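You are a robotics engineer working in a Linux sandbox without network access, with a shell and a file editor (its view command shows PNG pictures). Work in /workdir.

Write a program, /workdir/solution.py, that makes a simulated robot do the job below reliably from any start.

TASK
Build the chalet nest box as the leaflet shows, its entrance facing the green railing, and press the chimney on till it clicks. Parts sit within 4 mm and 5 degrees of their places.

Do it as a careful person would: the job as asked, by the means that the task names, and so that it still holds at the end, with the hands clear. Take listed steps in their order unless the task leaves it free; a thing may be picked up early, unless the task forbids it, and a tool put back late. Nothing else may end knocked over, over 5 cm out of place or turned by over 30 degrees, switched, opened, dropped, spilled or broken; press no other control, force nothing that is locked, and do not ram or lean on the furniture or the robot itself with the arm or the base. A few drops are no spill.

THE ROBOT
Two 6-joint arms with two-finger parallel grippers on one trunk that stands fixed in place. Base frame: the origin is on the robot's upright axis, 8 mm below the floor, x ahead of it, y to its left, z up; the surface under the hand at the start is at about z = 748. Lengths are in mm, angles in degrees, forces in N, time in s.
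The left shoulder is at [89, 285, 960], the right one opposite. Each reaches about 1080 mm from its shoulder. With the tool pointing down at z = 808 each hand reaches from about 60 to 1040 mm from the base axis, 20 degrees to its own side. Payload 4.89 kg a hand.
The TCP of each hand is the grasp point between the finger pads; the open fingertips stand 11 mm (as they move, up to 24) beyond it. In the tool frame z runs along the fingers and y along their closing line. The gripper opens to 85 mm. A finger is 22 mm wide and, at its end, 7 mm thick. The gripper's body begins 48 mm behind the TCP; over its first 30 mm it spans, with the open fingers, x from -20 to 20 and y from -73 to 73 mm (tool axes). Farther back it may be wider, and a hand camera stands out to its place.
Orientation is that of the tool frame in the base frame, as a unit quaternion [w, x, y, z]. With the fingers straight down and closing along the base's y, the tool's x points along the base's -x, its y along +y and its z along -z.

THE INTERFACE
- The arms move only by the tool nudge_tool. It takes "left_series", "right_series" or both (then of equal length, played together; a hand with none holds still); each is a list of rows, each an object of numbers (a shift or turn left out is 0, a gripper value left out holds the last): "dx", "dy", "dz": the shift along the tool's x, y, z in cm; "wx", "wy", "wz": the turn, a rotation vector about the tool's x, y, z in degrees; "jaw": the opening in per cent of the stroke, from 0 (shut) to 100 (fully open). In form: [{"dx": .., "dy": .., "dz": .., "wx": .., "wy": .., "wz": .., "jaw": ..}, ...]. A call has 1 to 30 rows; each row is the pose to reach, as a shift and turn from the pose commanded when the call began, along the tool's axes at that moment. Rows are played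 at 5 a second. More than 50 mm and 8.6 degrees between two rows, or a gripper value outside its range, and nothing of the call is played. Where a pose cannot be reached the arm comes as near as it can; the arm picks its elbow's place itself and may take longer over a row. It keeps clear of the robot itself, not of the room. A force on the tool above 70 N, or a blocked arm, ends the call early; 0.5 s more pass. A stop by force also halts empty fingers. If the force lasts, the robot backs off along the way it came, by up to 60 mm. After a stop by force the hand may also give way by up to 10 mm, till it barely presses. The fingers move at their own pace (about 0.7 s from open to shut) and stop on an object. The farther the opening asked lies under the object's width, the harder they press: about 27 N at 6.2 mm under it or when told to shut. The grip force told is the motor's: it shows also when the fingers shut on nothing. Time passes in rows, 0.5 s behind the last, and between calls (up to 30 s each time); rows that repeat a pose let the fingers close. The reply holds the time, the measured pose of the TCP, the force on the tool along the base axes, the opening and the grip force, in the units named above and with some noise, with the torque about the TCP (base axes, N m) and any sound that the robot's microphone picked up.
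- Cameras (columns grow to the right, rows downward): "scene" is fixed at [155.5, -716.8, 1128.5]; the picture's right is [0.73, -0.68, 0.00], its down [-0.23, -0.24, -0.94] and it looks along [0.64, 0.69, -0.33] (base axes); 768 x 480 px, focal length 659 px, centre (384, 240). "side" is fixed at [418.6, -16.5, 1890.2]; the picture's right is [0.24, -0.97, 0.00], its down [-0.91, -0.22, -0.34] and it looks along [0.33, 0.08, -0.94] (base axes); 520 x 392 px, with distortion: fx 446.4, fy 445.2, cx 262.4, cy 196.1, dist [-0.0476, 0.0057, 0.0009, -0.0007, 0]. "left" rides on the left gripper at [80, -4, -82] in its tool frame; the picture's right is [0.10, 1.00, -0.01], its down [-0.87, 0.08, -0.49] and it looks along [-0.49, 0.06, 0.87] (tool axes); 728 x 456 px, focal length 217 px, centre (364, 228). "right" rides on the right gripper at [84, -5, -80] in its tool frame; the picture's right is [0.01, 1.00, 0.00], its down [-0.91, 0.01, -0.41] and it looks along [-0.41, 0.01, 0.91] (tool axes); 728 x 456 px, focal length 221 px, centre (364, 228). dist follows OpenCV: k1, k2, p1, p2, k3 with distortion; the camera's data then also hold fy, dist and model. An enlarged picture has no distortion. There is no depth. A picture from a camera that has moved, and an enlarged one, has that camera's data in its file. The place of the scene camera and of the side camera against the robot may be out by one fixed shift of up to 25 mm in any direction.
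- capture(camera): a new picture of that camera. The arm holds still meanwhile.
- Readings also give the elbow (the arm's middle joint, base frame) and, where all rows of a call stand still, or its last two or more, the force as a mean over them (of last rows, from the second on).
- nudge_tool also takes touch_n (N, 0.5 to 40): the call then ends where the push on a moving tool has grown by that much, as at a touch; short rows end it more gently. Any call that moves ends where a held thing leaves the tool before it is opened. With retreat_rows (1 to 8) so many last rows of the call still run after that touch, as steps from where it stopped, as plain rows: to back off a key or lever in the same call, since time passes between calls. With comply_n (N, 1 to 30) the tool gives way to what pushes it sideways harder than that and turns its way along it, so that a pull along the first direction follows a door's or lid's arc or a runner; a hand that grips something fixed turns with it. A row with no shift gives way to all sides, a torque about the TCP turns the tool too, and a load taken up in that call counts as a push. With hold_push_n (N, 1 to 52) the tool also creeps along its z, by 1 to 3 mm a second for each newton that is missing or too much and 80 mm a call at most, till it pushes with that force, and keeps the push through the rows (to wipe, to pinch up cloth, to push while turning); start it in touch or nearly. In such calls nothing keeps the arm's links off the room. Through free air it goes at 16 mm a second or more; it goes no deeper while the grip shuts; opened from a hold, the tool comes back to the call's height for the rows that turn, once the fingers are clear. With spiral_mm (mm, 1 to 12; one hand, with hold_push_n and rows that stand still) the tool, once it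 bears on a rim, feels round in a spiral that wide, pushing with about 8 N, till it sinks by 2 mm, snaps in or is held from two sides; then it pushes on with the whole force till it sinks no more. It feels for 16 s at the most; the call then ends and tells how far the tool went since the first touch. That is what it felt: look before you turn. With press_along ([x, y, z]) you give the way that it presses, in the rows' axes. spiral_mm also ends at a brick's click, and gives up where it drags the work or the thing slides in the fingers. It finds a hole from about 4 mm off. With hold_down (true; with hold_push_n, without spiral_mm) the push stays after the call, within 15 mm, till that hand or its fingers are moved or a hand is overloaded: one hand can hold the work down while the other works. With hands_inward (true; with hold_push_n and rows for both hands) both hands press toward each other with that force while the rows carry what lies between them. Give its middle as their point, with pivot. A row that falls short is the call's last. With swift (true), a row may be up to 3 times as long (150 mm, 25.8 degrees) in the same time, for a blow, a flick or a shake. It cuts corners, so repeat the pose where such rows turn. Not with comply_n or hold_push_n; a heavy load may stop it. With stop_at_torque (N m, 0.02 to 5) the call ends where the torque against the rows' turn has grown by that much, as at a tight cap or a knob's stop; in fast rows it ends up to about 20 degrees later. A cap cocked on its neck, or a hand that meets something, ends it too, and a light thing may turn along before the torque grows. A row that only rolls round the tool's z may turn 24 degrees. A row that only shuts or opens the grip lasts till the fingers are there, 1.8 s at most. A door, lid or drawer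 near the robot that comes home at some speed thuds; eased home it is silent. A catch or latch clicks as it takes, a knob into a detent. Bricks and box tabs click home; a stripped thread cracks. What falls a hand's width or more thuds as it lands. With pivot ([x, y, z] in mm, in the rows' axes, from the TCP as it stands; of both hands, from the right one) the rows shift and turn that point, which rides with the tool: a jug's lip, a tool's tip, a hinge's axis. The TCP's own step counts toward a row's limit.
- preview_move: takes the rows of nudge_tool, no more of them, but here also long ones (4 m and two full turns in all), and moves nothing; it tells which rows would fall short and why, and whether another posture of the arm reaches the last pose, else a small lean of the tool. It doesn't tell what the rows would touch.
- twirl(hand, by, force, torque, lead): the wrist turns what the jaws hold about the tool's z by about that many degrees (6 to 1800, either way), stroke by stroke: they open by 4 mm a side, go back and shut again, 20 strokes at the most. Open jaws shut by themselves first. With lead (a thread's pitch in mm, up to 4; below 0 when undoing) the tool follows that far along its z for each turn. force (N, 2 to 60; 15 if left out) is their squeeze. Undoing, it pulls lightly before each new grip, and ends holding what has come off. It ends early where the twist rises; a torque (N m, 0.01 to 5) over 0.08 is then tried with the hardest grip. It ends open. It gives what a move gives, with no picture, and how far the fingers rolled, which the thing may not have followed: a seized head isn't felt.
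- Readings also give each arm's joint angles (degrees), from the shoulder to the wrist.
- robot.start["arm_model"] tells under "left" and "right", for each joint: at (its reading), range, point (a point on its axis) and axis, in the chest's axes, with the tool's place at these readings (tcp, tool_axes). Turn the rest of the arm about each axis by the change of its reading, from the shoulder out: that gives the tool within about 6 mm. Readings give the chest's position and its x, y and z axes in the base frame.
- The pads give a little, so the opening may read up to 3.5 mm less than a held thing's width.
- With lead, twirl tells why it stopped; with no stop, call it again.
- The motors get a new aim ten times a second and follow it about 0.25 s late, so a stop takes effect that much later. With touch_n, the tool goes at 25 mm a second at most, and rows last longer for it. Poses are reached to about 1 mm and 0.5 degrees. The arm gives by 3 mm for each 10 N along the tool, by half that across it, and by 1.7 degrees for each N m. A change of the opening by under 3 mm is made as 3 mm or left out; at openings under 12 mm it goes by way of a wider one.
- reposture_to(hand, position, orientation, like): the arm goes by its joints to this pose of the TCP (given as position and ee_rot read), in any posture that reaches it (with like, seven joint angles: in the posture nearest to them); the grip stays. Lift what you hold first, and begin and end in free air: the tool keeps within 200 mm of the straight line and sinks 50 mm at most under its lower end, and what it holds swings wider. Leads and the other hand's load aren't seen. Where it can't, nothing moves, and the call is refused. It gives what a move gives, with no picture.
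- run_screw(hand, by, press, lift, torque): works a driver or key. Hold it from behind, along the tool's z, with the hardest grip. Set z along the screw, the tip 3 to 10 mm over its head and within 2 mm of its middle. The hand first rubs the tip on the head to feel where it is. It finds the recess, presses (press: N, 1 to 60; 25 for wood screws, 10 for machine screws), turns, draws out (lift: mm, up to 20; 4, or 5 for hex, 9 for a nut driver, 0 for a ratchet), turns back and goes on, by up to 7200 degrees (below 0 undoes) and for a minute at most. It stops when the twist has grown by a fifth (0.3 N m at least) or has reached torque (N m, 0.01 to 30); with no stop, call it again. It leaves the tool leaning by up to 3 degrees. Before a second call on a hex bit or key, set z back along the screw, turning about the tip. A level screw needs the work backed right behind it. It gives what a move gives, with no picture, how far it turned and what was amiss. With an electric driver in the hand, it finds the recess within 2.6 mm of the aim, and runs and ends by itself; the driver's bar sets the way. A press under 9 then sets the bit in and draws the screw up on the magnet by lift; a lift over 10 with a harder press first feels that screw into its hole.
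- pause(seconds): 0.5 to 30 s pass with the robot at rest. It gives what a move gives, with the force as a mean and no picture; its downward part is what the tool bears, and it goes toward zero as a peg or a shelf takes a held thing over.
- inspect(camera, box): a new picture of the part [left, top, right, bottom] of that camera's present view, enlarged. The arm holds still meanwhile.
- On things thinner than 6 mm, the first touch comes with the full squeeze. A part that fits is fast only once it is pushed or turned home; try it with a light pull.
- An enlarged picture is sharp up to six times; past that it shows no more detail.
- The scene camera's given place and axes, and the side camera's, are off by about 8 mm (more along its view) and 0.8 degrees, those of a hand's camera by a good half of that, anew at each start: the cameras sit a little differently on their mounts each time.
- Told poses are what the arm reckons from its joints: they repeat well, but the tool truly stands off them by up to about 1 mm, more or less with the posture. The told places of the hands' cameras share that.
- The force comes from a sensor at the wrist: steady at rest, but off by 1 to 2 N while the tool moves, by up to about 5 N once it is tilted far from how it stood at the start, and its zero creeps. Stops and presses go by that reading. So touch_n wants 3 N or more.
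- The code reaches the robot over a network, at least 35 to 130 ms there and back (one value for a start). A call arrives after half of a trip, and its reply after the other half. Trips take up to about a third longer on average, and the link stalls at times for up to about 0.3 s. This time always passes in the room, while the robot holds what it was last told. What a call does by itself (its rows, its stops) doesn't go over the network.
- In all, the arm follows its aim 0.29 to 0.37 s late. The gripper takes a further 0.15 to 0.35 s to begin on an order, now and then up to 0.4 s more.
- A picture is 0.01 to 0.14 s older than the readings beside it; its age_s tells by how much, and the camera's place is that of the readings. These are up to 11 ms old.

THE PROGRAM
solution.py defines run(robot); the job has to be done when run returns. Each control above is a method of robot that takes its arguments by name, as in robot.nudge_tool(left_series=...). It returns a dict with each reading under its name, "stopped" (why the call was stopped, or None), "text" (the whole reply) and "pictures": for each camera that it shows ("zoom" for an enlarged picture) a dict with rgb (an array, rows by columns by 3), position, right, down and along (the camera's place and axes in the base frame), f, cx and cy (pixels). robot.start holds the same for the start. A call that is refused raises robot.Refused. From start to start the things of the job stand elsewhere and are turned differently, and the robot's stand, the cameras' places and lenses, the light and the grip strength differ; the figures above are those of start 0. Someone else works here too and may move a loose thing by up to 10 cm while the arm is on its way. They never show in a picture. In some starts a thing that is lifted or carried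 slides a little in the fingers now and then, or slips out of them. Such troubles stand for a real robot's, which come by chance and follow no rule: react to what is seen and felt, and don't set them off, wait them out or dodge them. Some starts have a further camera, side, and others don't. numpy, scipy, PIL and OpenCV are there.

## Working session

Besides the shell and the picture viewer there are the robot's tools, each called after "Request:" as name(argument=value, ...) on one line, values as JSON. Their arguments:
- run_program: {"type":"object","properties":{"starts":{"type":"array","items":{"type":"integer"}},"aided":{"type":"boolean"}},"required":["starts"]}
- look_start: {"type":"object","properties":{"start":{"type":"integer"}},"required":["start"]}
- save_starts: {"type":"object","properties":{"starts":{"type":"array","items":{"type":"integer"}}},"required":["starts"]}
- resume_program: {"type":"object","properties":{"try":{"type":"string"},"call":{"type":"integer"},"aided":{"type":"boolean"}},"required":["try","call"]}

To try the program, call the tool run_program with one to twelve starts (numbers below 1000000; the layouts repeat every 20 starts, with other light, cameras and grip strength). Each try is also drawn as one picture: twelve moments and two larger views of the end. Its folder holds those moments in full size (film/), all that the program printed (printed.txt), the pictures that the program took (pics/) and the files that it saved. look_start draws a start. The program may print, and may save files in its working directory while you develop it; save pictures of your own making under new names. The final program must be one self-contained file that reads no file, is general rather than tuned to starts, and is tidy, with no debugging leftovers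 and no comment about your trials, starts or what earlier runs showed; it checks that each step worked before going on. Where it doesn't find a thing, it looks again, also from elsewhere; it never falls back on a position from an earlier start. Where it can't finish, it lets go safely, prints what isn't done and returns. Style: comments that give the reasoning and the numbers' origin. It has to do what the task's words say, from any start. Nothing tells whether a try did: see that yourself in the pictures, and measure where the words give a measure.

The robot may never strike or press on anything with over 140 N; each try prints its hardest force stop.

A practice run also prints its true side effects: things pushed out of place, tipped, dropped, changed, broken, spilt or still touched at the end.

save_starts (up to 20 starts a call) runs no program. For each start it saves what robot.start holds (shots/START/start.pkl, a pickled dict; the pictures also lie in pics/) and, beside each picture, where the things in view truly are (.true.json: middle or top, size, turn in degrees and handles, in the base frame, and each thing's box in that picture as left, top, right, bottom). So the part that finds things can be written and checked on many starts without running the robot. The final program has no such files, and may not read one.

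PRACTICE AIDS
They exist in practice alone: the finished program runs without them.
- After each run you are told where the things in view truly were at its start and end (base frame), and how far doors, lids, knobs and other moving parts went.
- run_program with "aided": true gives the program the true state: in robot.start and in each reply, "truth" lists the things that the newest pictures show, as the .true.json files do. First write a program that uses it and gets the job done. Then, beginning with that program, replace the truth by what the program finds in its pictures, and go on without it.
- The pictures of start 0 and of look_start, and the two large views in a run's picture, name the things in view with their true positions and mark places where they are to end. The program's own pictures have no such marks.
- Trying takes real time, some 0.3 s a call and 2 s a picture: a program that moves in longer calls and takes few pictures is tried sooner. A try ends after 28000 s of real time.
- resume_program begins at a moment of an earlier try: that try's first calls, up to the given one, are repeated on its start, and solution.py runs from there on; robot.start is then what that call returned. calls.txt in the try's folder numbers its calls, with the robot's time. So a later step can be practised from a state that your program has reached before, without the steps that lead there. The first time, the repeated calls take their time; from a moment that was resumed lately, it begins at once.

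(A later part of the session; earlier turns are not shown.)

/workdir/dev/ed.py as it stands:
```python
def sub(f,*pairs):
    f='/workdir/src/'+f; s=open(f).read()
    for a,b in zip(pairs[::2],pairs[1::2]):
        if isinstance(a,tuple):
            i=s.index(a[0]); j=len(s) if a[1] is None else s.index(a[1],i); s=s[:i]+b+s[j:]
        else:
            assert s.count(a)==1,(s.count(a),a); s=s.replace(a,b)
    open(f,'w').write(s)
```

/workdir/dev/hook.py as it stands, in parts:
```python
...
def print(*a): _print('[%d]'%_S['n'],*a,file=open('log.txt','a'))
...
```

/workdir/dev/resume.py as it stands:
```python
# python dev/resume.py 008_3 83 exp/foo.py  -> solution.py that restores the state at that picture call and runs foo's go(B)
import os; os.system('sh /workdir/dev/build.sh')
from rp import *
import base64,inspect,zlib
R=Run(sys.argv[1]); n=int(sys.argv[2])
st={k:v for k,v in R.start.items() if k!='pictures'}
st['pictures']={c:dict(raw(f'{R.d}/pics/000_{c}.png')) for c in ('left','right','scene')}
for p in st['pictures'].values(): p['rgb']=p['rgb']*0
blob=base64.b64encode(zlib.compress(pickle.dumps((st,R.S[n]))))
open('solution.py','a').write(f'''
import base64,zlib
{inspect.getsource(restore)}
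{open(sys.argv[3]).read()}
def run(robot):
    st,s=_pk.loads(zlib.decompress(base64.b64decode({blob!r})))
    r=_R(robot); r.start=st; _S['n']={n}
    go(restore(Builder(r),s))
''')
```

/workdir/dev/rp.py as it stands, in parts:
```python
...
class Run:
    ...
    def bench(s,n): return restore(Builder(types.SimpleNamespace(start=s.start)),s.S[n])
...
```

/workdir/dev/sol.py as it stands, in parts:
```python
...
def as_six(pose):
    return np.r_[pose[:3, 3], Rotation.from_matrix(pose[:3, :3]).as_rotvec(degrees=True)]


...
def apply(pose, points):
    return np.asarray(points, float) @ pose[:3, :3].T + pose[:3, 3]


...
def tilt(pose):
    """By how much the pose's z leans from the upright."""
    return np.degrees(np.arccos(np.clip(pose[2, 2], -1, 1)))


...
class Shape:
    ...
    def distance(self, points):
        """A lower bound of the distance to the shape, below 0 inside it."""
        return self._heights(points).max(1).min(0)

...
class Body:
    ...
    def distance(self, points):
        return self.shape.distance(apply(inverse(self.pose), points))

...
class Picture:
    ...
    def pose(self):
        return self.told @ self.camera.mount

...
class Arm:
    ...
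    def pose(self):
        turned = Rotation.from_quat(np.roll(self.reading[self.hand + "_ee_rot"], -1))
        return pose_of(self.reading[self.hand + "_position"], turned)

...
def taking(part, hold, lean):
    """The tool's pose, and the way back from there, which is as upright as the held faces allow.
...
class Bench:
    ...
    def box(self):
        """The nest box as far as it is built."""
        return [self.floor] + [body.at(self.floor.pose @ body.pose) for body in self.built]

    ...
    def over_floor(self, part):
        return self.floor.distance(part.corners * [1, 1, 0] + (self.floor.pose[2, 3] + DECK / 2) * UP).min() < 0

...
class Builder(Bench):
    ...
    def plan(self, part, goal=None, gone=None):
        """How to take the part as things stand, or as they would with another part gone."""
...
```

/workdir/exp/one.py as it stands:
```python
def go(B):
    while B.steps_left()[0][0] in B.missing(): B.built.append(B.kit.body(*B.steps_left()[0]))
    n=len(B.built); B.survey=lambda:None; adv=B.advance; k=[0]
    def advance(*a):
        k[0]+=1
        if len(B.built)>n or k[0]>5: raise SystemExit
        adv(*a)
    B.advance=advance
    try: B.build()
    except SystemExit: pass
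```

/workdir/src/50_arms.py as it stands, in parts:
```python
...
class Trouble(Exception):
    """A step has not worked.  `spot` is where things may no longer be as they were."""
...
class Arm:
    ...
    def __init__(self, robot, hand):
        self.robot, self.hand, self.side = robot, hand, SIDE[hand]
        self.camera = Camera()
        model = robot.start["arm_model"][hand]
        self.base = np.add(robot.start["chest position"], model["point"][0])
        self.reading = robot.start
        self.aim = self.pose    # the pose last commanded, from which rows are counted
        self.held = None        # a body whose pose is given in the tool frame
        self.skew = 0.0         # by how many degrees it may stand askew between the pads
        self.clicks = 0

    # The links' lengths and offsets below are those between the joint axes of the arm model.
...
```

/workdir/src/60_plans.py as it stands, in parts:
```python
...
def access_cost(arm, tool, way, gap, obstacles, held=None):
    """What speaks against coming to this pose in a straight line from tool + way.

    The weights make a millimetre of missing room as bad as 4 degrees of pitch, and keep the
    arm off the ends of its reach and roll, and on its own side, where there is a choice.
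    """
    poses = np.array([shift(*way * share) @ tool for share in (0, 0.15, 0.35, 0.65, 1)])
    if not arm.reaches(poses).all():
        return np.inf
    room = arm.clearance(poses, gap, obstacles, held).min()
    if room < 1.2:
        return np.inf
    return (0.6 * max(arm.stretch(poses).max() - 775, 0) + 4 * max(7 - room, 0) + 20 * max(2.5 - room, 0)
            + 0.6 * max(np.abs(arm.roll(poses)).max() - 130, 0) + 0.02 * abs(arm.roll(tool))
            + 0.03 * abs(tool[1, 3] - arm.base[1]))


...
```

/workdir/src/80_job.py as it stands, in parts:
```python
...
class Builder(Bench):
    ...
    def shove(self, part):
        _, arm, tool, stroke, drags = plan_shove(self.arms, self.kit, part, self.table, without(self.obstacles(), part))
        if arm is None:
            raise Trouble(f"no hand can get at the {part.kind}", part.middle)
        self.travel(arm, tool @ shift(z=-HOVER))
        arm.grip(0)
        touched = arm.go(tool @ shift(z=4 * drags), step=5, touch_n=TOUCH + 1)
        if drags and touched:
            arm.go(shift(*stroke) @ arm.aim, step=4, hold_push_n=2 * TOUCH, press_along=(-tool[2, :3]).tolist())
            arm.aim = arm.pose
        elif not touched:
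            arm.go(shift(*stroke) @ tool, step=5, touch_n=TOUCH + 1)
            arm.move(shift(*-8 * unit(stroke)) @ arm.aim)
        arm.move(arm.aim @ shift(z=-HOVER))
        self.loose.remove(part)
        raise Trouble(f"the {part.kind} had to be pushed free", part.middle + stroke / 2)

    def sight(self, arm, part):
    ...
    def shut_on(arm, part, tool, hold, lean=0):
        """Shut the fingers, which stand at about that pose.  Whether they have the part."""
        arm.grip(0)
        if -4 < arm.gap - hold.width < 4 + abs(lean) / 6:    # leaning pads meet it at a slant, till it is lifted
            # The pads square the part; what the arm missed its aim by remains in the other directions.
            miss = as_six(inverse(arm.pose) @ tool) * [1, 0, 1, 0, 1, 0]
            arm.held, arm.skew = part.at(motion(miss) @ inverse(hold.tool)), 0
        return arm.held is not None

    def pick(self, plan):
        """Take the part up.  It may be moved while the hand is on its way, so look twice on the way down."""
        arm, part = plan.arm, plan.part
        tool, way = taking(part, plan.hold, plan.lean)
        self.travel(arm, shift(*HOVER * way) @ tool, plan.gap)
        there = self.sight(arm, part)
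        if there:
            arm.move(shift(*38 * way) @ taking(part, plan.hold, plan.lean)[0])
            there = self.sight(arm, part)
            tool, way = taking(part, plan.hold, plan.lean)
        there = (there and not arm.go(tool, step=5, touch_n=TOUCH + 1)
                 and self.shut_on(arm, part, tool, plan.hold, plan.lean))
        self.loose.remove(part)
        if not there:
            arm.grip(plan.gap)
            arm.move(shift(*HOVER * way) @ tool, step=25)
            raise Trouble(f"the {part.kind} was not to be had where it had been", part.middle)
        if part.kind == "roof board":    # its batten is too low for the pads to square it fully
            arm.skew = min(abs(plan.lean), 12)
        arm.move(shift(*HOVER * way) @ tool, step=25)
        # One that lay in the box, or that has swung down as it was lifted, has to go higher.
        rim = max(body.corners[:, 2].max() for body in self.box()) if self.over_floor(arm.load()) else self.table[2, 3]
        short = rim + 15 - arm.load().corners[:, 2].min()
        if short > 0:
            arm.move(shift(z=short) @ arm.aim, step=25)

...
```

```bash
cd /workdir; N=26 python dev/sm.py 037 | cut -c1-200
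```

```text
== 037_start200 scale 0.982 min sight 0.67 meas 0.66 box 0.47 conf 0.05 downs 26 maxcost 1168 snap BUILT
   [38] PICK long log [815.2 452.4 768. ] left cost 14
   [47] !! [heard: thud]
   [47] DROP long log seat [752. 146. 911.] over floor
   [57] confirm 0.16 [1.4 -1.9 -6.9 0.1 -7.6 -0.7] box 0.47 NOT BUILT
   [57] stock: missing [] new [long log, [734., 88., 800.], [-0., -1., 0.], 0.74] gone []
   [57] PICK long log [733.9 87.7 800.2] left cost 1111
   [65] HAND_OVER
   [136] PICK short log [600.3 -129. 767.9] right cost 24
   [144] DROP short log pick [600. -130. 824.] 
   [152] stock: missing [] new [short log, [600., -130., 768.], [0., -0., 1.], 0.79] gone []
   [175] PICK long log [1037.6 402. 767.9] left cost 49 pitch -24
   [185] DROP long log seat [759. 56. 889.] over floor
   [195] confirm 0.16 [-0.8 3.8 8. 0.3 -0.7 0.1] box 0.52 NOT BUILT
   [195] stock: missing [] new [long log, [742., 19., 822.], [0.5, -0.9, 0. ], 0.69] gone []
   [197] PICK long log [742.4 18.9 822.1] left cost 1123
   [205] HAND_OVER
   [231] PICK long log [959.1 196.9 768.1] left cost 59 lean 8
   [241] DROP long log seat [893. 154. 862.] 
   [250] confirm 0.13 [-2.4 2.5 14.8 0. 0.4 -0.2] box 0.62 NOT BUILT
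   [250] stock: missing [] new [long log, [905., 151., 756.], [0., -1., 0.], 0.80] gone []
   ...
   [738] !! [heard: thud]
   [738] DROP chimney seat [758. -177. 939.] over floor
   [748] confirm 0.08 [-1.3 -1.1 14.6 0.1 1.3 -0.4] box 0.67 NOT BUILT
   [748] stock: missing [] new [chimney, [933., -121., 763.], [0. , 1. , 0.1], 0.76] gone []
== 037_start202 scale 1.039 min sight 0.61 meas 0.53 box 0.51 conf 0.07 downs 16 maxcost 1233 snap BUILT
   [37] PICK long log [789.8 381.1 759.7] left cost 14
   [46] DROP long log seat [777. 293. 836.] over floor
   [55] confirm 0.17 [2.4 -0.4 -1.9 -0. -0.9 -0.1] box 0.55 NOT BUILT
   [55] stock: missing [] new [long log, [799., 284., 745.], [0., -1., 0.], 0.79, long log, [833., 322., 745.], [-0., -1., 0.], 0.68] gone [long log, [821.1, 300.1, 759.6]]
   [79] PICK long log [831.1 -246.8 759.8] right cost 25
   [87] DROP long log seat [832. -246. 834.] 
   [97] stock: missing [] new [long log, [830., -238., 760.], [-0., 0., 1.], 0.80] gone []
   [121] PICK short log [683.3 263.2 759.8] left cost 17
   [131] !! [heard: thud]
   [131] DROP short log seat [684. 193. 885.] over floor
   [140] confirm 0.14 [0.8 -0.4 -0.2 0.2 -1. 0.4] box 0.60 NOT BUILT
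   [140] stock: missing [] new [short log, [702., 243., 745.], [0., 1., 0.], 0.69] gone []
   [164] PICK short log [688.2 -133.9 759.9] left cost 68
   [173] DROP short log pick [688. -133. 809.] 
   [182] stock: missing [] new [short log, [685., -145., 746.], [-0., 1., 0.], 0.65] gone []
   [247] PICK short log [701.5 242.6 745.4] left cost 1112 pitch 0
   [255] DROP short log pick [701. 242. 770.] 
   [263] stock: missing [] new [short log, [700., 243., 746.], [-0., 1., 0.], 0.71] gone []
   [263] PICK short log [699.9 243.1 746.2] left cost 1110 pitch 0
   [270] the short log slipped out of the fingers
   ...
   [679] PICK roof board [1016.1 501.9 750.2] left cost 61 pitch 12 lean 4
   [689] !! [heard: thud]
   [689] DROP roof board seat [968. 454. 860.] 
   [699] stock: missing [] new [roof board, [933., 414., 750.], [0., 0., 1.], 0.83] gone []
== 037_start203 scale 0.943 min sight 0.35 meas 0.32 box 0.41 conf 0.00 downs 21 maxcost 1291 snap BUILT
   [36] PICK long log [682.9 360.6 765.8] left cost 13
   [45] DROP long log seat [731. 216. 847.] over floor
   [56] confirm 0.18 [0.8 2.3 -5.5 -0. -2.9 -0.2] box 0.46 NOT BUILT
   [56] stock: missing [] new [long log, [736., 181., 789.], [-0.2, 0.9, 0.3], 0.70] gone []
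   [56] PICK long log [736.3 181.2 789.4] right cost 130 pitch -12 lean -8
   [68] the box is not where it was
   [201] PICK long log [899. -42.7 765.8] left cost 61 pitch 24
   [209] DROP long log pick [899. -42. 791.] 
   [218] stock: missing [] new [long log, [901., -43., 765.], [-0., 0., 1.], 0.84] gone []
   [240] PICK short log [929.6 -254.8 765.9] right cost 31
   [250] !! [heard: thud]
   [250] DROP short log seat [887. -212. 860.] 
   [258] stock: missing [] new [short log, [872., -190., 753.], [0., -1., 0.], 0.54] gone []
   [280] PICK short log [872.4 -190.4 753.5] right cost 1109
   [288] HAND_OVER
   [311] PICK long log [849.4 -56.8 765.8] right cost 42 pitch -12
   [320] DROP long log pick [849. -56. 790.] 
   [329] stock: missing [] new [long log, [849., -53., 765.], [-0., 0., 1.], 0.82] gone []
   [373] PICK entrance gable [697. -28.5 775.1] left cost 34
   [382] !! [heard: thud]
   ...
   [620] PICK chimney [1038.6 -39.8 764.6] right cost 183 pitch -45 lean 16
   [628] DROP chimney pick [1022. -44. 781.] 
   [637] stock: missing [] new [chimney, [1032., -46., 764.], [0. , -0.2, 1. ], 0.52] gone []
   [654] chimney [1031.6 rim 13 13 12 12 12
== 037_start205 scale 1.081 min sight 0.65 meas 0.68 box 0.45 conf 0.07 downs 6 maxcost 1106  
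   [83] PICK short log [819.2 451.8 757. ] left cost 13
   [92] DROP short log seat [732. 206. 857.] over floor
   [101] confirm 0.10 [2.2 -1.6 5.1 0.2 -4.4 -0.7] box 0.58 NOT BUILT
   [101] stock: missing [] new [short log, [736., 278., 769.], [-0.3, -1. , 0. ], 0.76] gone []
   [124] PICK short log [987.7 305.2 756.9] left cost 97 lean 8
   [133] DROP short log pick [985. 306. 808.] 
   [142] stock: missing [] new [short log, [1002., 289., 744.], [-0., 1., 0.], 0.66] gone []
   [142] PICK short log [736.3 278.2 769. ] left cost 1106
   [149] HAND_OVER
   [219] PICK short log [665.6 232.6 756.9] left cost 32
   [228] DROP short log seat [699. 127. 911.] over floor
   [238] confirm 0.09 [0.4 -0.2 -1.4 -0. -0.7 -0.6] box 0.58 NOT BUILT
   [238] stock: missing [] new [short log, [681., 118., 787.], [0. , -0.5, 0.9], 0.75] gone []
   [240] PICK short log [681.1 118.2 786.5] left cost 129 lean -16
   [249] the short log was not to be had where it had been
   [259] confirm 0.09 [-2.6 0.8 0.7 -0.1 5.5 -0.5] box 0.48 NOT BUILT
   [259] stock: missing [] new [short log, [679., 119., 786.], [-0. , 0.5, 0.8], 0.73] gone []
   [261] PICK short log [678.6 119.1 786.2] left cost 134 lean 16
   [270] the short log was not to be had where it had been
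   [279] confirm 0.10 [1.9 0.1 -2.3 -0.2 -1.8 0.3] box 0.52 NOT BUILT
   ...
   [409] the short log was not to be had where it had been
   [419] confirm 0.10 [-3.1 0.9 0.7 -0.3 5.6 -0.4] box 0.49 NOT BUILT
   [419] stock: missing [] new [short log, [679., 120., 786.], [0. , 0.5, 0.8], 0.75] gone []
   [421] Not finished: no try has led further. Still to do: short log, short log, long log, long log, entrance gable, plain gable, ridge beam, roof board, roof board, chimney.
== 037_start207 scale 0.968 min sight 0.66 meas 0.66 box 0.52 conf 0.08 downs 16 maxcost 1129 snap BUILT
   [61] PICK long log [816.1 156.6 758.6] left cost 41
   [69] DROP long log pick [816. 158. 833.] 
   [79] confirm 0.16 [1.1 1.8 -7.4 -0. -2.8 1.3] box 0.66 NOT BUILT
   [79] stock: missing [] new [long log, [817., 160., 759.], [0., 0., 1.], 0.81] gone []
   [123] PICK short log [656.7 373. 758.5] left cost 12
   [132] !! [heard: thud]
   [132] DROP short log seat [679. 259. 875.] over floor
   [141] confirm 0.15 [1.5 0. -7.5 -0.1 -0.1 -0.7] box 0.62 NOT BUILT
   [141] stock: missing [] new [short log, [710., 260., 747.], [-0., -1., 0.], 0.68] gone []
   [188] PICK long log [886.9 487.7 758.6] left cost 11
   [196] DROP long log pick [886. 488. 833.] 
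   [205] stock: missing [] new [long log, [862., 492., 747.], [0., -1., 0.], 0.69] gone []
   [226] PICK short log [732.5 -146.8 758.6] right cost 63
   [234] the short log slipped out of the fingers
   [243] stock: missing [] new [short log, [697., -151., 746.], [-0., -1., 0.], 0.70] gone []
   [243] PICK short log [709.9 260.5 746.8] left cost 1125
   [251] HAND_OVER
   [259] SET_ASIDE
   [266] PICK short log [450.4 69.8 759.6] left cost 22
   [276] !! [heard: thud]
   ...
   [529] PICK roof board [672.5 -383.6 749.8] right cost 18
   [539] DROP roof board seat [674. -53. 898.] over floor
   [550] confirm 0.08 [1.4 0.9 3.6 0.4 -0.1 0.3] box 0.63 NOT BUILT
   [550] stock: missing [] new [roof board, [698., -38., 763.], [-0. , 0.2, 1. ], 0.84] gone []
== 037_start211 scale 1.043 min sight 0.63 meas 0.53 box 0.54 conf 0.03 downs 17 maxcost 1279 snap BUILT
   [36] PICK long log [652.3 375.8 764.7] left cost 14
   [44] DROP long log seat [653. 376. 840.] 
   [52] stock: missing [] new [long log, [659., 364., 766.], [0., -0., 1.], 0.77] gone []
   [165] PICK long log [659.4 228.7 764.6] left cost 35 pitch 12
   [174] DROP long log seat [671. 259. 877.] over floor
   [182] stock: missing [] new [long log, [687., 263., 772.], [0.2, 1. , 0.1], 0.80] gone []
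   [226] PICK short log [888.5 -195.3 764.7] right cost 64
   [235] DROP short log pick [889. -195. 814.] 
   [244] stock: missing [] new [short log, [890., -197., 766.], [-0., -0., 1.], 0.85] gone []
   [287] PICK long log [686.9 263.3 771.7] left cost 135 lean -23
   [296] the long log was not to be had where it had been
   [304] stock: missing [] new [long log, [680., 254., 770.], [0.2, -1. , 0. ], 0.83] gone []
   [304] PICK long log [679.6 253.8 769.8] left cost 1106
   [311] HAND_OVER
   [334] PICK entrance gable [838.5 -163.8 774.9] right cost 22
   [343] DROP entrance gable pick [839. -164. 850.] 
   [352] stock: missing [] new [entrance gable, [894., -146., 752.], [-0., 1., 0.], 0.66] gone []
   [352] PICK entrance gable [894. -145.8 752.3] right cost 1160 pitch 0
   [359] HAND_OVER
   [367] SET_ASIDE
   ...
   [489] stock: missing [] new [roof board, [549., 6., 755.], [-0. , -0.2, -1. ], 0.86] gone []
   [513] PICK roof board [549. 6.3 755. ] left cost 1279 pitch 0 lean 32
   [522] HAND_OVER
   [531] SET_ASIDE
== 037_start216 scale 0.969 min sight 0.63 meas 0.48 box 0.52 conf 0.09 downs 16 maxcost 1288 snap BUILT
   [59] PICK long log [644.2 -329.1 755.6] right cost 17
   [68] DROP long log seat [703. -145. 872.] over floor
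   [79] confirm 0.16 [1.7 -1.7 3.6 0.1 -2.6 0.1] box 0.63 NOT BUILT
   [79] stock: missing [] new [long log, [716., -141., 764.], [0.2, -0.9, 0.3], 0.75] gone []
   [80] PICK long log [716.1 -141.4 763.5] right cost 1288
   [88] HAND_OVER
   [117] PICK short log [904.7 206.4 755.6] left cost 22
   [126] DROP short log seat [841. 158. 838.] over floor
   [136] confirm 0.19 [-1.9 -0.3 -7.1 -0.1 1.9 0.1] box 0.62 NOT BUILT
   [136] stock: missing [] new [short log, [819., 109., 769.], [0.2, 0. , 1. ], 0.81, long log, [741., 93., 743.], [-0., 1., 0.], 0.57] gone [long log, [740.1, 92.3, 755.5]]
   [165] PICK short log [691.3 -166.5 755.6] right cost 21
   [175] DROP short log seat [701. -119. 884.] over floor
   [188] confirm 0.15 [-2.8 -2.9 -7.7 -0.1 2.4 -0.6] box 0.57 NOT BUILT
   [188] stock: missing [] new [short log, [738., -146., 778.], [-0.5, -0.9, 0. ], 0.77] gone []
   [189] PICK short log [737.9 -145.9 777.7] right cost 1109
   [197] HAND_OVER
   [223] PICK long log [839.3 -75.7 755.6] right cost 37
   [233] DROP long log seat [729. -77. 867.] over floor
   [245] confirm 0.17 [-0.7 0.6 -2.6 -0.1 1.7 0.8] box 0.57 NOT BUILT
   [245] stock: missing [] new [long log, [711., -78., 839.], [-0., -0., 1.], 0.75] gone []
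   ...
   [534] HAND_OVER
   [542] SET_ASIDE
   [572] PICK ridge beam [602.5 -258.9 742.9] right cost 1107
   [579] HAND_OVER
== 037_start219 scale 1.047 min sight 0.69 meas 0.55 box 0.29 conf 0.00 downs 16 maxcost 1260 snap BUILT
   [36] PICK long log [854.3 -223. 762.9] right cost 18
   [45] DROP long log seat [634. -126. 838.] over floor
   [56] confirm 0.23 [2. 1.7 -7.8 0. -3. -0.4] box 0.57 NOT BUILT
   [56] stock: missing [] new [long log, [575., -110., 797.], [-0., -1., 0.], 0.78] gone []
   [56] PICK long log [574.8 -109.9 796.7] right cost 1112
   [63] HAND_OVER
   [113] PICK short log [612.5 219.4 763.1] left cost 20
   [122] DROP short log seat [611. 149. 888.] over floor
   [131] confirm 0.10 [2.6 2.4 9.6 -0.1 -3.7 0.2] box 0.59 NOT BUILT
   [131] stock: missing [] new [short log, [618., 95., 763.], [-0., 0., 1.], 0.81, short log, [687., 52., 763.], [0. , 0.6, 0.8], 0.83] gone [short log, [688.6, 65.3, 762.9]]
   [133] PICK short log [686.9 52.5 763. ] right cost 123
   [146] the box is not where it was
   [194] PICK long log [854.5 242.2 763. ] left cost 23
   [205] DROP long log seat [585. -73. 880.] over floor
   [217] confirm 0.14 [2.2 -1.1 5.5 0. -3.5 -0.2] box 0.56 NOT BUILT
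   [217] stock: missing [] new [long log, [583., -83., 817.], [-0.3, -1. , 0.1], 0.81] gone []
   [267] PICK short log [622.8 165.4 763. ] left cost 49
   [276] !! [heard: thud]
   [276] DROP short log seat [622. 165. 838.] 
   [284] stock: missing [] new [short log, [627., 178., 763.], [-0., 0., 1.], 0.74] gone []
   ...
   [595] stock: missing [] new [roof board, [732., -389., 753.], [0., -0., 1.], 0.88] gone []
   [616] PICK roof board [699. 423.7 753.6] left cost 33 pitch -12
   [625] DROP roof board pick [700. 423. 791.] 
   [634] stock: missing [] new [roof board, [699., 424., 753.], [0., 0., 1.], 0.87] gone []
```

```bash
cd /workdir && for s in 200 202 203 205 207 211 216 219; do echo == $s; grep -h -E "DROP|slipped|thud" runs/037_start$s/log.txt | sed 's/; going.*//; s/over floor//' | tr -s ' ' | tr '\n' ';' | cut -c1-900; echo; done; sed -n '/\[238\]/,/\[282\]/p' runs/037_start205/log.txt | cut -c1-200; python dev/rp.py 037_205 237p 243 245 264 266 258p
```

```text
== 200
[47] !! ['heard: thud'];[47] DROP long log seat [752. 146. 911.] ;[144] DROP short log pick [ 600. -130. 824.] ;[185] DROP long log seat [759. 56. 889.] ;[241] DROP long log seat [893. 154. 862.] ;[325] DROP long log seat [765. 231. 941.] ;[430] DROP entrance gable pick [ 826. -201. 803.] ;[472] !! ['heard: thud'];[472] DROP plain gable seat [852. 115. 945.] ;[538] DROP ridge beam pick [ 849. -331. 789.] ;[738] !! ['heard: thud'];[738] DROP chimney seat [ 758. -177. 939.] ;

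== 202
[46] DROP long log seat [777. 293. 836.] ;[87] DROP long log seat [ 832. -246. 834.] ;[131] !! ['heard: thud'];[131] DROP short log seat [684. 193. 885.] ;[173] DROP short log pick [ 688. -133. 809.] ;[255] DROP short log pick [701. 242. 770.] ;[270] the short log slipped out of the fingers;[362] the long log slipped out of the fingers;[380] the long log slipped out of the fingers;[410] DROP long log seat [ 517. -199. 869.] ;[488] the entrance gable slipped out of the fingers;[508] !! ['heard: thud'];[508] DROP entrance gable seat [603. -6. 948.] ;[575] DROP plain gable pick [658. -94. 821.] ;[639] !! ['heard: thud'];[639] DROP ridge beam seat [802. 391. 870.] ;[689] !! ['heard: thud'];[689] DROP roof board seat [968. 454. 860.] ;

== 203
[45] DROP long log seat [731. 216. 847.] ;[209] DROP long log pick [899. -42. 791.] ;[250] !! ['heard: thud'];[250] DROP short log seat [ 887. -212. 860.] ;[320] DROP long log pick [849. -56. 790.] ;[382] !! ['heard: thud'];[382] DROP entrance gable seat [691. -17. 869.] ;[450] DROP ridge beam seat [797. 287. 909.] ;[519] DROP roof board seat [723. 267. 907.] ;[562] DROP roof board pick [690. 276. 741.] ;[628] DROP chimney pick [1022. -44. 781.] ;

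== 205
[92] DROP short log seat [732. 206. 857.] ;[133] DROP short log pick [985. 306. 808.] ;[228] DROP short log seat [699. 127. 911.] ;

== 207
[69] DROP long log pick [816. 158. 833.] ;[132] !! ['heard: thud'];[132] DROP short log seat [679. 259. 875.] ;[196] DROP long log pick [886. 488. 833.] ;[234] the short log slipped out of the fingers;[276] !! ['heard: thud'];[276] DROP short log seat [498. 69. 908.] ;[437] !! ['heard: thud'];[437] DROP plain gable seat [682. -41. 917.] ;[500] !! ['heard: thud'];[500] DROP roof board seat [615. 585. 834.] ;[539] DROP roof board seat [674. -53. 898.] ;

== 211
[44] DROP long log seat [653. 376. 840.] ;[174] DROP long log seat [671. 259. 877.] ;[235] DROP short log pick [ 889. -195. 814.] ;[343] DROP entrance gable pick [ 839. -164. 850.] ;[406] !! ['heard: thud'];[406] DROP plain gable seat [620. 171. 887.] ;[477] DROP roof board seat [645. -44. 942.] ;

== 216
[68] DROP long log seat [ 703. -145. 872.] ;[126] DROP short log seat [841. 158. 838.] ;[175] DROP short log seat [ 701. -119. 884.] ;[233] DROP long log seat [729. -77. 867.] ;[322] DROP short log seat [748. 15. 907.] ;[362] DROP long log pick [ 791. -270. 811.] ;[451] DROP entrance gable seat [ 703. -194. 938.] ;[519] DROP plain gable pick [739. 322. 841.] ;

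== 219
[45] DROP long log seat [ 634. -126. 838.] ;[122] DROP short log seat [611. 149. 888.] ;[205] DROP long log seat [585. -73. 880.] ;[276] !! ['heard: thud'];[276] DROP short log seat [622. 165. 838.] ;[315] DROP short log seat [621. -99. 917.] ;[386] DROP long log seat [ 660. -319. 949.] ;[435] DROP entrance gable pick [640. 112. 849.] ;[494] DROP plain gable pick [ 952. -504. 848.] ;[532] DROP ridge beam seat [721. -94. 970.] ;[586] DROP roof board seat [ 727. -388. 931.] ;[625] DROP roof board pick [700. 423. 791.] ;

[238]   confirm 0.09 [ 0.4 -0.2 -1.4 -0.  -0.7 -0.6] box 0.58 NOT BUILT
[238] stock: missing [] new [('short log', array([681., 118., 787.]), array([ 0. , -0.5,  0.9]), '0.75')] gone []
[239]   confirm 0.70 [0.5 0.8 0.2 0.2 0.1 0.2] box 0.62 
[240]   confirm 0.74 [-0.5 -0.7 -0.3 -0.1 -0.   0.1] box 0.60 
[240] PICK short log [681.1 118.2 786.5] left cost 129 pitch -0 lean -16 gap 42 [ 0.  -0.  53.2]
[243]   sight True 0.65 0.33 0.24
[245]   sight True 0.72 0.32 0.16
[249] the short log was not to be had where it had been; going on from there
[259]   confirm 0.09 [-2.6  0.8  0.7 -0.1  5.5 -0.5] box 0.48 NOT BUILT
[259] stock: missing [] new [('short log', array([679., 119., 786.]), array([-0. ,  0.5,  0.8]), '0.73')] gone []
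[260]   confirm 0.68 [ 0.5  0.4  0.3  0.2 -0.   0.5] box 0.57 
[261]   confirm 0.71 [-0.5 -0.3 -0.3 -0.1 -0.  -0.1] box 0.57 
[261] PICK short log [678.6 119.1 786.2] left cost 134 pitch -0 lean 16 gap 42 [-0.   0.  53.2]
[264]   sight True 0.75 0.34 0.22
[266]   sight True 0.75 0.28 0.21
[270] the short log was not to be had where it had been; going on from there
[279]   confirm 0.10 [ 1.9  0.1 -2.3 -0.2 -1.8  0.3] box 0.52 NOT BUILT
[279] stock: missing [] new [('short log', array([678., 119., 787.]), array([ 0. , -0.5,  0.8]), '0.77')] gone []
[280]   confirm 0.64 [ 0.6 -0.1 -0.  -0.2 -0.1  0.6] box 0.63 
[281]   confirm 0.75 [-0.3 -0.  -0.3  0.1 -0.  -0.2] box 0.59 
[281] PICK short log [678.3 119.3 786.6] left cost 131 pitch -0 lean -16 gap 42 [ 0.  -0.  53.2]
[284]   sight True 0.73 0.36 0.23
[286]   sight True 0.74 0.30 0.21
[290] the short log was not to be had where it had been; going on from there
[299]   confirm 0.09 [ 1.6 -0.5 -3.3  0.7 -1.9  0.1] box 0.54 NOT BUILT
[299] stock: missing [] new [('short log', array([678., 119., 786.]), array([-0. ,  0.5,  0.8]), '0.77')] gone []
[300]   confirm 0.63 [ 0.5  0.   0.  -0.2 -0.   0.5] box 0.63 
[301]   confirm 0.74 [-0.3 -0.1 -0.3  0.1 -0.  -0.2] box 0.60 
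[301] PICK short log [678.4 119.4 786.4] left cost 122 pitch 24 lean 8 gap 38 [-5.7  0.  55.6]
[303]   sight True 0.76 0.60 0.29
[305]   sight True 0.73 0.50 0.26
[309] the short log was not to be had where it had been; going on from there
[318]   confirm 0.08 [ 0.5 -0.  -4.1 -0.1  1.1 -0.9] box 0.49 NOT BUILT
[318] stock: missing [] new [('short log', array([679., 119., 786.]), array([ 0. , -0.5,  0.8]), '0.71')] gone []
[319]   confirm 0.60 [0.5 0.1 0.3 0.1 0.1 0.4] box 0.60 
[320]   confirm 0.65 [-0.3 -0.  -0.  -0.1  0.  -0.2] box 0.57 
[320] PICK short log [678.6 119.5 786.4] left cost 133 pitch -0 lean -16 gap 42 [ 0.  -0.  53.2]
[323]   sight True 0.74 0.35 0.21
[325]   sight True 0.75 0.29 0.18
[329] the short log was not to be had where it had been; going on from there
[338]   confirm 0.11 [ 1.3  0.1 -1.9  0.  -1.5 -0.1] box 0.53 NOT BUILT
[338] stock: missing [] new [('short log', array([679., 120., 786.]), array([ 0. , -0.5,  0.8]), '0.77')] gone []
[339]   confirm 0.67 [ 0.5  0.1  0.1 -0.1  0.   0.5] box 0.63 
[340]   confirm 0.75 [-0.3 -0.1 -0.2  0.  -0.  -0.1] box 0.60 
[340] PICK short log [678.5 119.6 786.4] left cost 131 pitch -0 lean -16 gap 42 [ 0.  -0.  53.2]
[343]   sight True 0.72 0.35 0.23
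[345]   sight True 0.74 0.30 0.21
[349] the short log was not to be had where it had been; going on from there
[359]   confirm 0.07 [ 1.8 -0.1 -5.  -0.  -0.3 -1.6] box 0.50 NOT BUILT
[359] stock: missing [] new [('short log', array([679., 120., 787.]), array([-0. ,  0.5,  0.8]), '0.78')] gone []
[360]   confirm 0.71 [ 0.6  0.4  0.1  0.2 -0.1  0.5] box 0.60 
[361]   confirm 0.74 [-0.3 -0.3 -0.3  0.1 -0.1 -0.1] box 0.59 
[361] PICK short log [678.7 119.8 786.7] left cost 131 pitch -0 lean 16 gap 42 [-0.   0.  53.2]
[364]   sight True 0.74 0.36 0.21
[366]   sight True 0.74 0.30 0.18
[370] the short log was not to be had where it had been; going on from there
[379]   confirm 0.12 [ 1.1 -2.5 -9.8  0.2  1.  -0.3] box 0.52 NOT BUILT
[379] stock: missing [] new [('short log', array([678., 120., 786.]), array([0. , 0.5, 0.8]), '0.75')] gone []
[380]   confirm 0.62 [ 0.5 -0.2  0.1 -0.3 -0.1  0.6] box 0.62 
[381]   confirm 0.74 [-0.2 -0.  -0.2  0.1 -0.1 -0.2] box 0.57 
[381] PICK short log [678.4 119.6 786.4] left cost 122 pitch 24 lean 8 gap 38 [-5.7  0.  55.6]
[383]   sight True 0.77 0.63 0.34
[385]   sight True 0.73 0.53 0.26
[389] the short log was not to be had where it had been; going on from there
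[398]   confirm 0.09 [ 1.4  0.3 -2.  -0.1 -1.6  0.1] box 0.52 NOT BUILT
[398] stock: missing [] new [('short log', array([679., 120., 786.]), array([-0. ,  0.5,  0.8]), '0.77')] gone []
[399]   confirm 0.63 [ 0.6 -0.4 -0.  -0.4 -0.1  0.6] box 0.63 
[400]   confirm 0.75 [-0.3 -0.2 -0.3  0.  -0.1 -0.1] box 0.59 
[400] PICK short log [678.9 119.7 786.4] left cost 132 pitch -0 lean 16 gap 42 [-0.   0.  53.2]
[403]   sight True 0.74 0.34 0.22
[405]   sight True 0.72 0.29 0.21
[409] the short log was not to be had where it had been; going on from there
[419]   confirm 0.10 [-3.1  0.9  0.7 -0.3  5.6 -0.4] box 0.49 NOT BUILT
[419] stock: missing [] new [('short log', array([679., 120., 786.]), array([0. , 0.5, 0.8]), '0.75')] gone []
[420]   confirm 0.72 [ 0.5  0.4  0.3  0.3 -0.1  0.5] box 0.58 
[421]   confirm 0.73 [-0.5 -0.1 -0.4  0.1 -0.  -0.1] box 0.59 
[421] Not finished: no try has led further. Still to do: short log, short log, long log, long log, entrance gable, plain gable, ridge beam, roof board, roof board, chimney.
[422] END cpu 183
```

View /workdir/v/a.jpg

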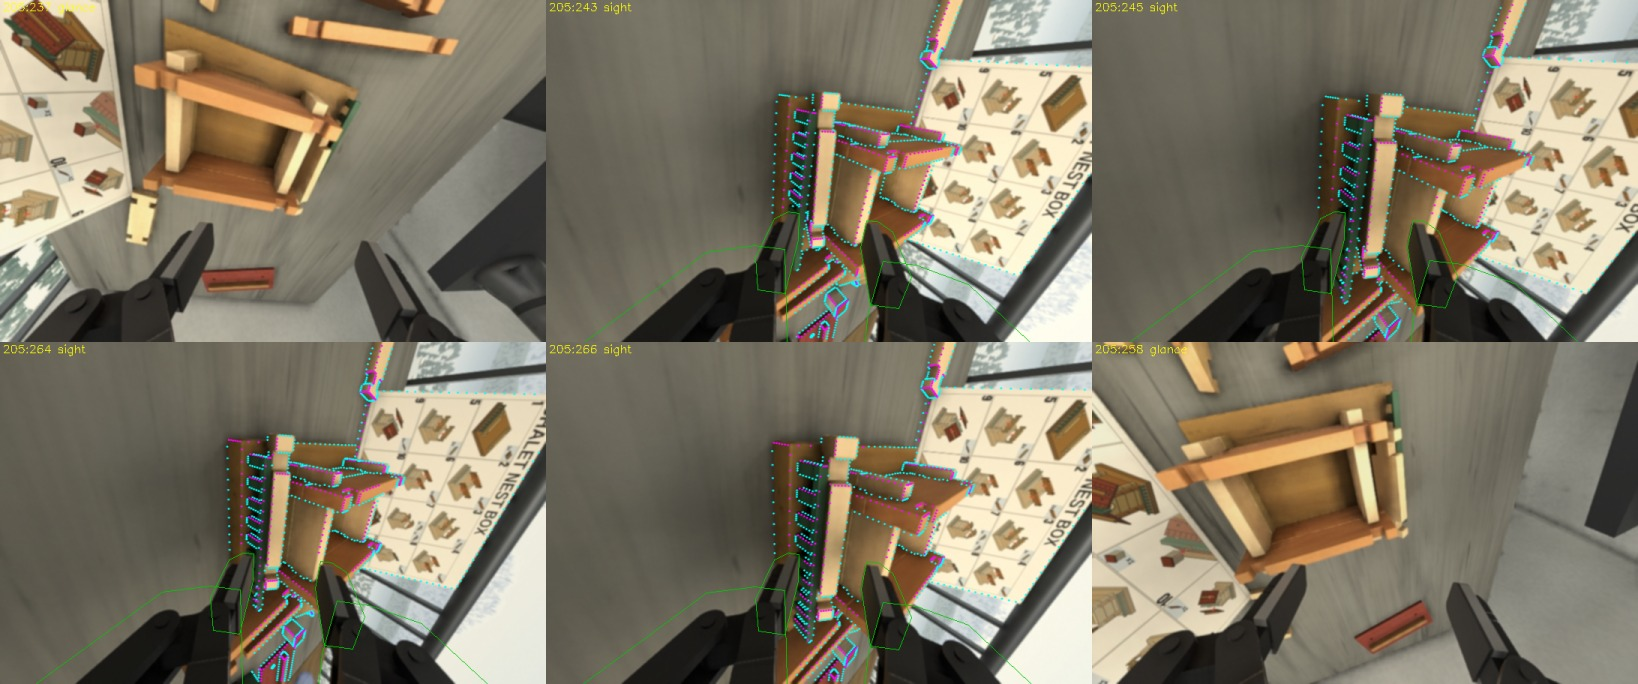

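```bash
cd /workdir && grep -E "^ *(24[5-9]|30[5-9])\b" runs/037_start205/calls.txt | cut -c1-400; head -3 runs/037_start205/calls.txt | cut -c1-300; cat > /tmp/t.py <<'E'
import sys; sys.path.insert(0,'dev')
from rp import *
R=Run('037_205')
for n in (243,264,303):
    B=R.bench(n); p=[b for b in B.loose if B.over_floor(b)][0]
    print(as_six(inverse(B.floor.pose)@p.pose), apply(inverse(B.floor.pose),p.corners).min(0)/B.kit.scale,apply(inverse(B.floor.pose),p.corners).max(0)/B.kit.scale)
    pl=B.plan(p); tool,way=taking(p,pl.hold,pl.lean); print(pl.lean,tilt(tool),way)
    out=apply(p.pose,p.shape.edge)
    print([min(b.distance(out+k*way).min() for b in B.box()).round(1) for k in range(0,60,5)])
    print([min(b.distance(out+k*p.pose[:3,2]).min() for b in B.box()).round(1) for k in range(0,60,5)])
E
python /tmp/t.py
```

```text
245 409.1 s inspect
246 411.4 s nudge_tool
247 417.1 s nudge_tool
248 419.0 s nudge_tool
249 420.3 s nudge_tool
305 535.0 s inspect
306 537.4 s nudge_tool
307 543.1 s nudge_tool
308 545.2 s nudge_tool
309 546.7 s nudge_tool
1 1.5 s nudge_tool
2 1.6 s inspect
3 2.9 s nudge_tool
[102.3 -29.   31.3 -21.4  20.1 -84.7] [  83.6 -102.1   25.8] [123.5  49.5  67.9]
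-16 137.25487579441685 [-0.4  0.1  0.9]
[np.float32(-0.3), np.float32(0.0), np.float32(0.0), np.float32(1.6), np.float32(0.7), np.float32(1.7), np.float32(1.7), np.float32(2.6), np.float32(7.1), np.float32(11.5), np.float32(15.7), np.float32(18.0)]
[np.float32(-0.3), np.float32(0.0), np.float32(0.0), np.float32(1.6), np.float32(0.7), np.float32(1.7), np.float32(1.7), np.float32(2.6), np.float32(7.1), np.float32(11.5), np.float32(15.7), np.float32(18.0)]
[103.1 -29.1  31.9  25.3  25.3  87.3] [  89.3 -101.9   25.7] [122.7  48.1  67.1]
16 131.68202831101982 [-0.5  0.1  0.8]
[np.float32(-0.7), np.float32(0.1), np.float32(0.1), np.float32(0.1), np.float32(0.0), np.float32(-0.0), np.float32(-0.0), np.float32(0.8), np.float32(5.0), np.float32(9.3), np.float32(13.5), np.float32(17.7)]
[np.float32(-0.7), np.float32(0.1), np.float32(0.1), np.float32(0.1), np.float32(0.0), np.float32(-0.0), np.float32(-0.0), np.float32(0.8), np.float32(5.0), np.float32(9.3), np.float32(13.5), np.float32(17.7)]
[103.5 -29.2  32.2  25.   25.   87.3] [  89.5 -102.    26. ] [123.   48.   67.5]
8 134.52167057066325 [-0.5  0.1  0.8]
[np.float32(-0.4), np.float32(0.6), np.float32(0.6), np.float32(0.5), np.float32(0.5), np.float32(0.5), np.float32(0.4), np.float32(1.3), np.float32(5.5), np.float32(9.8), np.float32(14.0), np.float32(18.3)]
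[np.float32(-0.4), np.float32(0.6), np.float32(0.6), np.float32(0.5), np.float32(0.5), np.float32(0.5), np.float32(0.4), np.float32(1.3), np.float32(5.5), np.float32(9.8), np.float32(14.0), np.float32(18.3)]
```

```bash
cd /workdir && python - <<'E'
import sys; sys.path.insert(0,'dev')
from ed import sub
sub('50_arms.py','''        self.clicks = 0
''','''        self.failures = []      # the tool's poses at which it came away empty
        self.clicks = 0
''')
sub('60_plans.py','''    arm off the ends of its reach and roll, and on its own side, where there is a choice.
''','''    arm off the ends of its reach and roll, and on its own side, where there is a choice.
    What has failed once is not tried again within 12 mm and 7 degrees while there are other ways.
''',
'''    return (0.6 * max(arm.stretch''','''    failures = sum(np.linalg.norm((tool - failed)[:3, 2:] * [100, 1]) < 12 for failed in arm.failures)
    return (0.6 * max(arm.stretch''',
'''0.03 * abs(tool[1, 3] - arm.base[1]))''','''0.03 * abs(tool[1, 3] - arm.base[1]) + 80 * failures)''')
sub('80_job.py','''        self.loose.remove(part)
        raise Trouble(f"the {part.kind} had to be pushed''','''        self.loose.remove(part)
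        arm.failures.append(tool)
        raise Trouble(f"the {part.kind} had to be pushed''',
'''        if not there:
''','''        if not there:
            arm.failures.append(tool)
''',
'abs(lean) / 6:','abs(lean) / 3:')
E
python dev/resume.py 037_205 240 exp/one.py
```

```text
(no output)
```

Request:
resume_program(try="037_start205", call=240, aided=true)

```text
start 205: the program ran to its end; ended at 610 s after 101 calls; force stops 0; side effects: none; picture: runs/038_start205/film.png
truly, at the start (base frame, mm): nest box floor middle [768.0, 69.0, 764.0], turned -103.0 degrees; long log middle [630.0, -62.0, 758.0], turned -1.0 degrees; long log middle [751.0, 258.0, 758.0], turned 168.0 degrees; short log middle [665.0, 235.0, 758.0], turned -16.0 degrees; short log middle [819.0, 452.0, 758.0], turned -21.0 degrees; long log middle [933.0, 282.0, 758.0], turned -104.0 degrees; long log middle [616.0, -155.0, 758.0], turned 155.0 degrees; short log middle [709.0, 372.0, 758.0], turned 166.0 degrees; short log middle [987.0, 305.0, 758.0], turned -108.0 degrees; long log middle [723.0, 421.0, 758.0], turned -15.0 degrees; long log middle [669.0, -107.0, 758.0], turned -8.0 degrees; entrance gable middle [837.0, -204.0, 768.0], turned 68.0 degrees; plain gable middle [786.0, -144.0, 768.0], turned 62.0 degrees; ridge beam middle [526.0, -203.0, 760.0], turned -39.0 degrees; roof board middle [800.0, 574.0, 748.0], turned 93.0 degrees; roof board middle [671.0, -409.0, 748.0], turned -12.0 degrees
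truly, at the end (base frame, mm): nest box floor middle [768.0, 69.0, 764.0], turned -103.0 degrees; long log middle [630.0, -62.0, 758.0], turned -1.0 degrees; long log middle [798.0, 123.0, 786.0], turned 167.0 degrees; short log middle [679.0, 120.0, 786.0], turned -103.0 degrees; short log middle [856.0, 49.0, 807.0], turned -103.0 degrees; long log middle [798.0, 123.0, 829.0], turned 167.0 degrees; long log middle [770.0, 7.0, 829.0], turned 167.0 degrees; short log middle [712.0, 82.0, 807.0], turned 77.0 degrees; short log middle [1002.0, 289.0, 743.0], turned -112.0 degrees; long log middle [771.0, 7.0, 786.0], turned -13.0 degrees; long log middle [669.0, -107.0, 758.0], turned -8.0 degrees; entrance gable middle [837.0, -204.0, 768.0], turned 68.0 degrees; plain gable middle [786.0, -144.0, 768.0], turned 62.0 degrees; ridge beam middle [526.0, -203.0, 760.0], turned -39.0 degrees; roof board middle [800.0, 574.0, 748.0], turned 93.0 degrees; roof board middle [671.0, -409.0, 748.0], turned -12.0 degrees
```

```bash
cd /workdir && cut -c1-220 runs/038*/log.txt | head -60; sed -n '/\[56\]/,/\[80\]/p' runs/037_start203/log.txt | head -14 | cut -c1-200;  sed -n '/\[519\]/,/\[620\]/p' runs/037_start203/log.txt | cut -c1-200
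```

```text
[240] PICK short log [681.1 118.2 786.5] left cost 129 pitch -0 lean -16 gap 42 [ 0.  -0.  53.2]
[243]   sight True 0.66 0.33 0.23
[245]   sight True 0.74 0.32 0.16
[249] the short log was not to be had where it had been; going on from there
[258]   confirm 0.09 [-1.6  1.2  0.9 -0.2  0.2 -0.2] box 0.51 NOT BUILT
[258] stock: missing [] new [('short log', array([678., 119., 787.]), array([ 0. , -0.5,  0.8]), '0.77')] gone []
[259]   confirm 0.63 [ 0.5  0.2  0.2 -0.   0.1  0.5] box 0.62 
[260]   confirm 0.74 [-0.4 -0.2 -0.2 -0.1  0.  -0.2] box 0.59 
[260] PICK short log [678.4 119.  786.6] left cost 140 pitch -0 lean -23 gap 57 [ 0.  -0.  53.2]
[263]   sight True 0.74 0.28 0.19
[265]   sight True 0.72 0.24 0.18
[269] the short log was not to be had where it had been; going on from there
[279]   confirm 0.08 [-1.   1.8  5.5  0.3 -0.2 -0. ] box 0.47 NOT BUILT
[279] stock: missing [] new [('short log', array([678., 119., 787.]), array([0. , 0.5, 0.8]), '0.74')] gone []
[280]   confirm 0.71 [0.5 0.3 0.2 0.3 0.  0.5] box 0.61 
[281]   confirm 0.67 [-0.5 -0.  -0.2  0.1 -0.  -0.2] box 0.60 
[281] PICK short log [678.5 119.4 786.5] left cost 133 pitch -0 lean 16 gap 42 [-0.   0.  53.2]
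[283]   sight True 0.76 0.36 0.21
[285]   sight True 0.76 0.31 0.21
[289] the short log was not to be had where it had been; going on from there
[299]   confirm 0.08 [-2.4  0.8  1.  -0.   5.7 -0.1] box 0.48 NOT BUILT
[299] stock: missing [] new [('short log', array([678., 119., 786.]), array([ 0. , -0.5,  0.8]), '0.73')] gone []
[300]   confirm 0.74 [ 0.5  0.2  0.2 -0.  -0.1  0.5] box 0.57 
[301]   confirm 0.70 [-0.5 -0.2 -0.3  0.1 -0.1 -0.1] box 0.57 
[301] PICK short log [678.5 119.5 786.1] left cost 143 pitch 35 lean -8 gap 38 [ 8.   0.  55.2]
[303]   sight True 0.78 0.35 0.39
[305]   sight True 0.76 0.48 0.30
[309] the short log was not to be had where it had been; going on from there
[318]   confirm 0.07 [ 1.   0.7 -6.3 -0.1  0.  -0. ] box 0.50 NOT BUILT
[318] stock: missing [] new [('short log', array([679., 119., 786.]), array([ 0. , -0.5,  0.8]), '0.78')] gone []
[319]   confirm 0.74 [ 0.4  0.2  0.2  0.1 -0.1  0.5] box 0.59 
[320]   confirm 0.71 [-0.4 -0.1 -0.3  0.1 -0.  -0.2] box 0.59 
[320] PICK short log [678.7 119.3 786.3] right cost 144 pitch -0 lean -16 gap 42 [-0.   0.  53.2]
[323]   sight True 0.77 0.56 0.27
[325]   sight True 0.77 0.55 0.18
[329] the short log was not to be had where it had been; going on from there
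[339]   confirm 0.10 [ 2.1 -0.1 -2.4 -0.  -1.9  0.1] box 0.54 NOT BUILT
[339] stock: missing [] new [('short log', array([678., 119., 786.]), array([ 0. , -0.5,  0.8]), '0.77')] gone []
[340]   confirm 0.64 [ 0.5 -0.1  0.  -0.3 -0.   0.5] box 0.65 
[341]   confirm 0.75 [-0.3 -0.1 -0.2  0.1 -0.  -0.1] box 0.61 
[56]   confirm 0.18 [ 0.8  2.3 -5.5 -0.  -2.9 -0.2] box 0.46 NOT BUILT
[56] stock: missing [] new [('long log', array([736., 181., 789.]), array([-0.2,  0.9,  0.3]), '0.70')] gone []
[56] PICK long log [736.3 181.2 789.4] right cost 130 pitch -12 lean -8 gap 36 [-36.8   0.   51.2]
[59]   sight True 0.71 0.21 0.20
[61]   sight True 0.72 0.28 0.12
[65]   picked d [ 0.9  1.1 -1.7  0.  -0.2 -0.1] gap 13.2 sup 0.12
[68] the box is not where it was; going on from there
[77] stock: missing [] new [] gone []
[82]   meas floor [-5.4 -0.3 -0.2  1.6] held [-17.8   1.1 -12.8   0.   21.2  -0. ] sup 0.32 box 0.60
[85] the box is not where it was; going on from there
[94] stock: missing [] new [] gone []
[99]   meas floor [-1.1 -0.9 -0.4  0.1] held [-6.5 -0.1 -1.3 -0.   6.5 -0. ] sup 0.62 box 0.56
[102]   meas floor [ 0.2  0.  -0.4 -0.1] held [-0.1 -0.1 -0.7 -0.   0.1 -0. ] sup 0.65 box 0.57
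[105]   down [ 0.3  0.1  0.1 -0.1 -0.3  0.1] aim [0. 0. 0.] F [-1.4 -0.6  4.6] [ True  True]
[519] DROP roof board seat [723. 267. 907.] over floor
[519] dropped; going on from there
[528]   confirm 0.02 [-2.7  2.5 19.3  0.   0.4 -0.3] box 0.56 NOT BUILT
[528] stock: missing [] new [('roof board', array([740., 294., 757.]), array([ 0. , -0.2, -1. ]), '0.84')] gone []
[529]   confirm 0.79 [ 0.2 -0.2 -0.   0.1 -0.  -0. ] box 0.54 
[529] PICK roof board [ 684.  -278.5  757.2] left cost 81 pitch -0 lean -8 gap 29 [ 0.  -5.7 33.4]
[533]   sight True 0.90 0.52
[535]   sight True 0.88 0.51
[538]   picked d [-1.1  1.  -0.3 -0.   0.   0. ] gap 13.2 sup 0.51
[543]   meas floor [-0.2  0.2 -0.2 -0.1] held [-0.1  1.1 -1.7  2.8  0.1 -0.1] sup 0.84 box 0.72
[546]   meas floor [-0.1  0.3 -0.   0.1] held [-0.3  0.5 -0.  -0.1  0.1  0.2] sup 0.90 box 0.78
[549]   down [-0.8  1.  -0.5  0.1  0.   0.1] aim [ 0. -0.  0.] F [-0.9  2.7  6.6] [ True  True]
[554]   confirm 0.90 [-0.1 -0.2 -0.7 -0.   0.   0.1] box 0.62 
[554] PICK roof board [740.1 294.2 757.4] left cost 1266 pitch -0 lean -32 gap 32 [109.7 -30.2   3.8]
[556]   sight True 0.84 0.59
[558]   sight True 0.83 0.60
[562] DROP roof board pick [690. 276. 741.] 
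[562] dropped; going on from there
[571] stock: missing [] new [('roof board', array([707., 292., 758.]), array([-0., -0., -1.]), '0.76')] gone []
[571] PICK roof board [707.1 292.  758.4] left cost 1275 pitch -0 lean -32 gap 26 [109.7  -0.    3.8]
[574]   sight True 0.72 0.47
[576]   sight True 0.69 0.44
[579] the roof board was not to be had where it had been; going on from there
[588] stock: missing [] new [('roof board', array([707., 292., 758.]), array([ 0., -0., -1.]), '0.76')] gone []
[588] PICK roof board [707.3 292.1 757.7] left cost 1291 pitch -0 lean -32 gap 26 [109.7  -0.    3.8]
[591]   sight True 0.73 0.48
[593]   sight True 0.70 0.44
[597]   picked d [ 0.  -0.2  0.7 -0.  -0.  -0. ] gap 7.6 sup 0.44
[597] HAND_OVER
[609]   meas floor [ 0.9  0.7 -0.   0.1] held [ 0.2  0.4 -1.   0.   0.9 -0. ] sup 0.69 box 0.55
[612]   meas floor [-0.5 -0.2 -0.4 -0. ] held [-0.2  0.2  0.3  0.  -0.  -0. ] sup 0.83 box 0.71
[615]   down [-0.1  0.8 -1.   0.1  0.2 -0. ] aim [ 0. -0. -0.] F [-0.7 -2.1  4.5] [ True  True]
[620]   confirm 0.87 [-0.7 -0.8 -0.3  0.2 -0.2  0. ] box 0.69 
```

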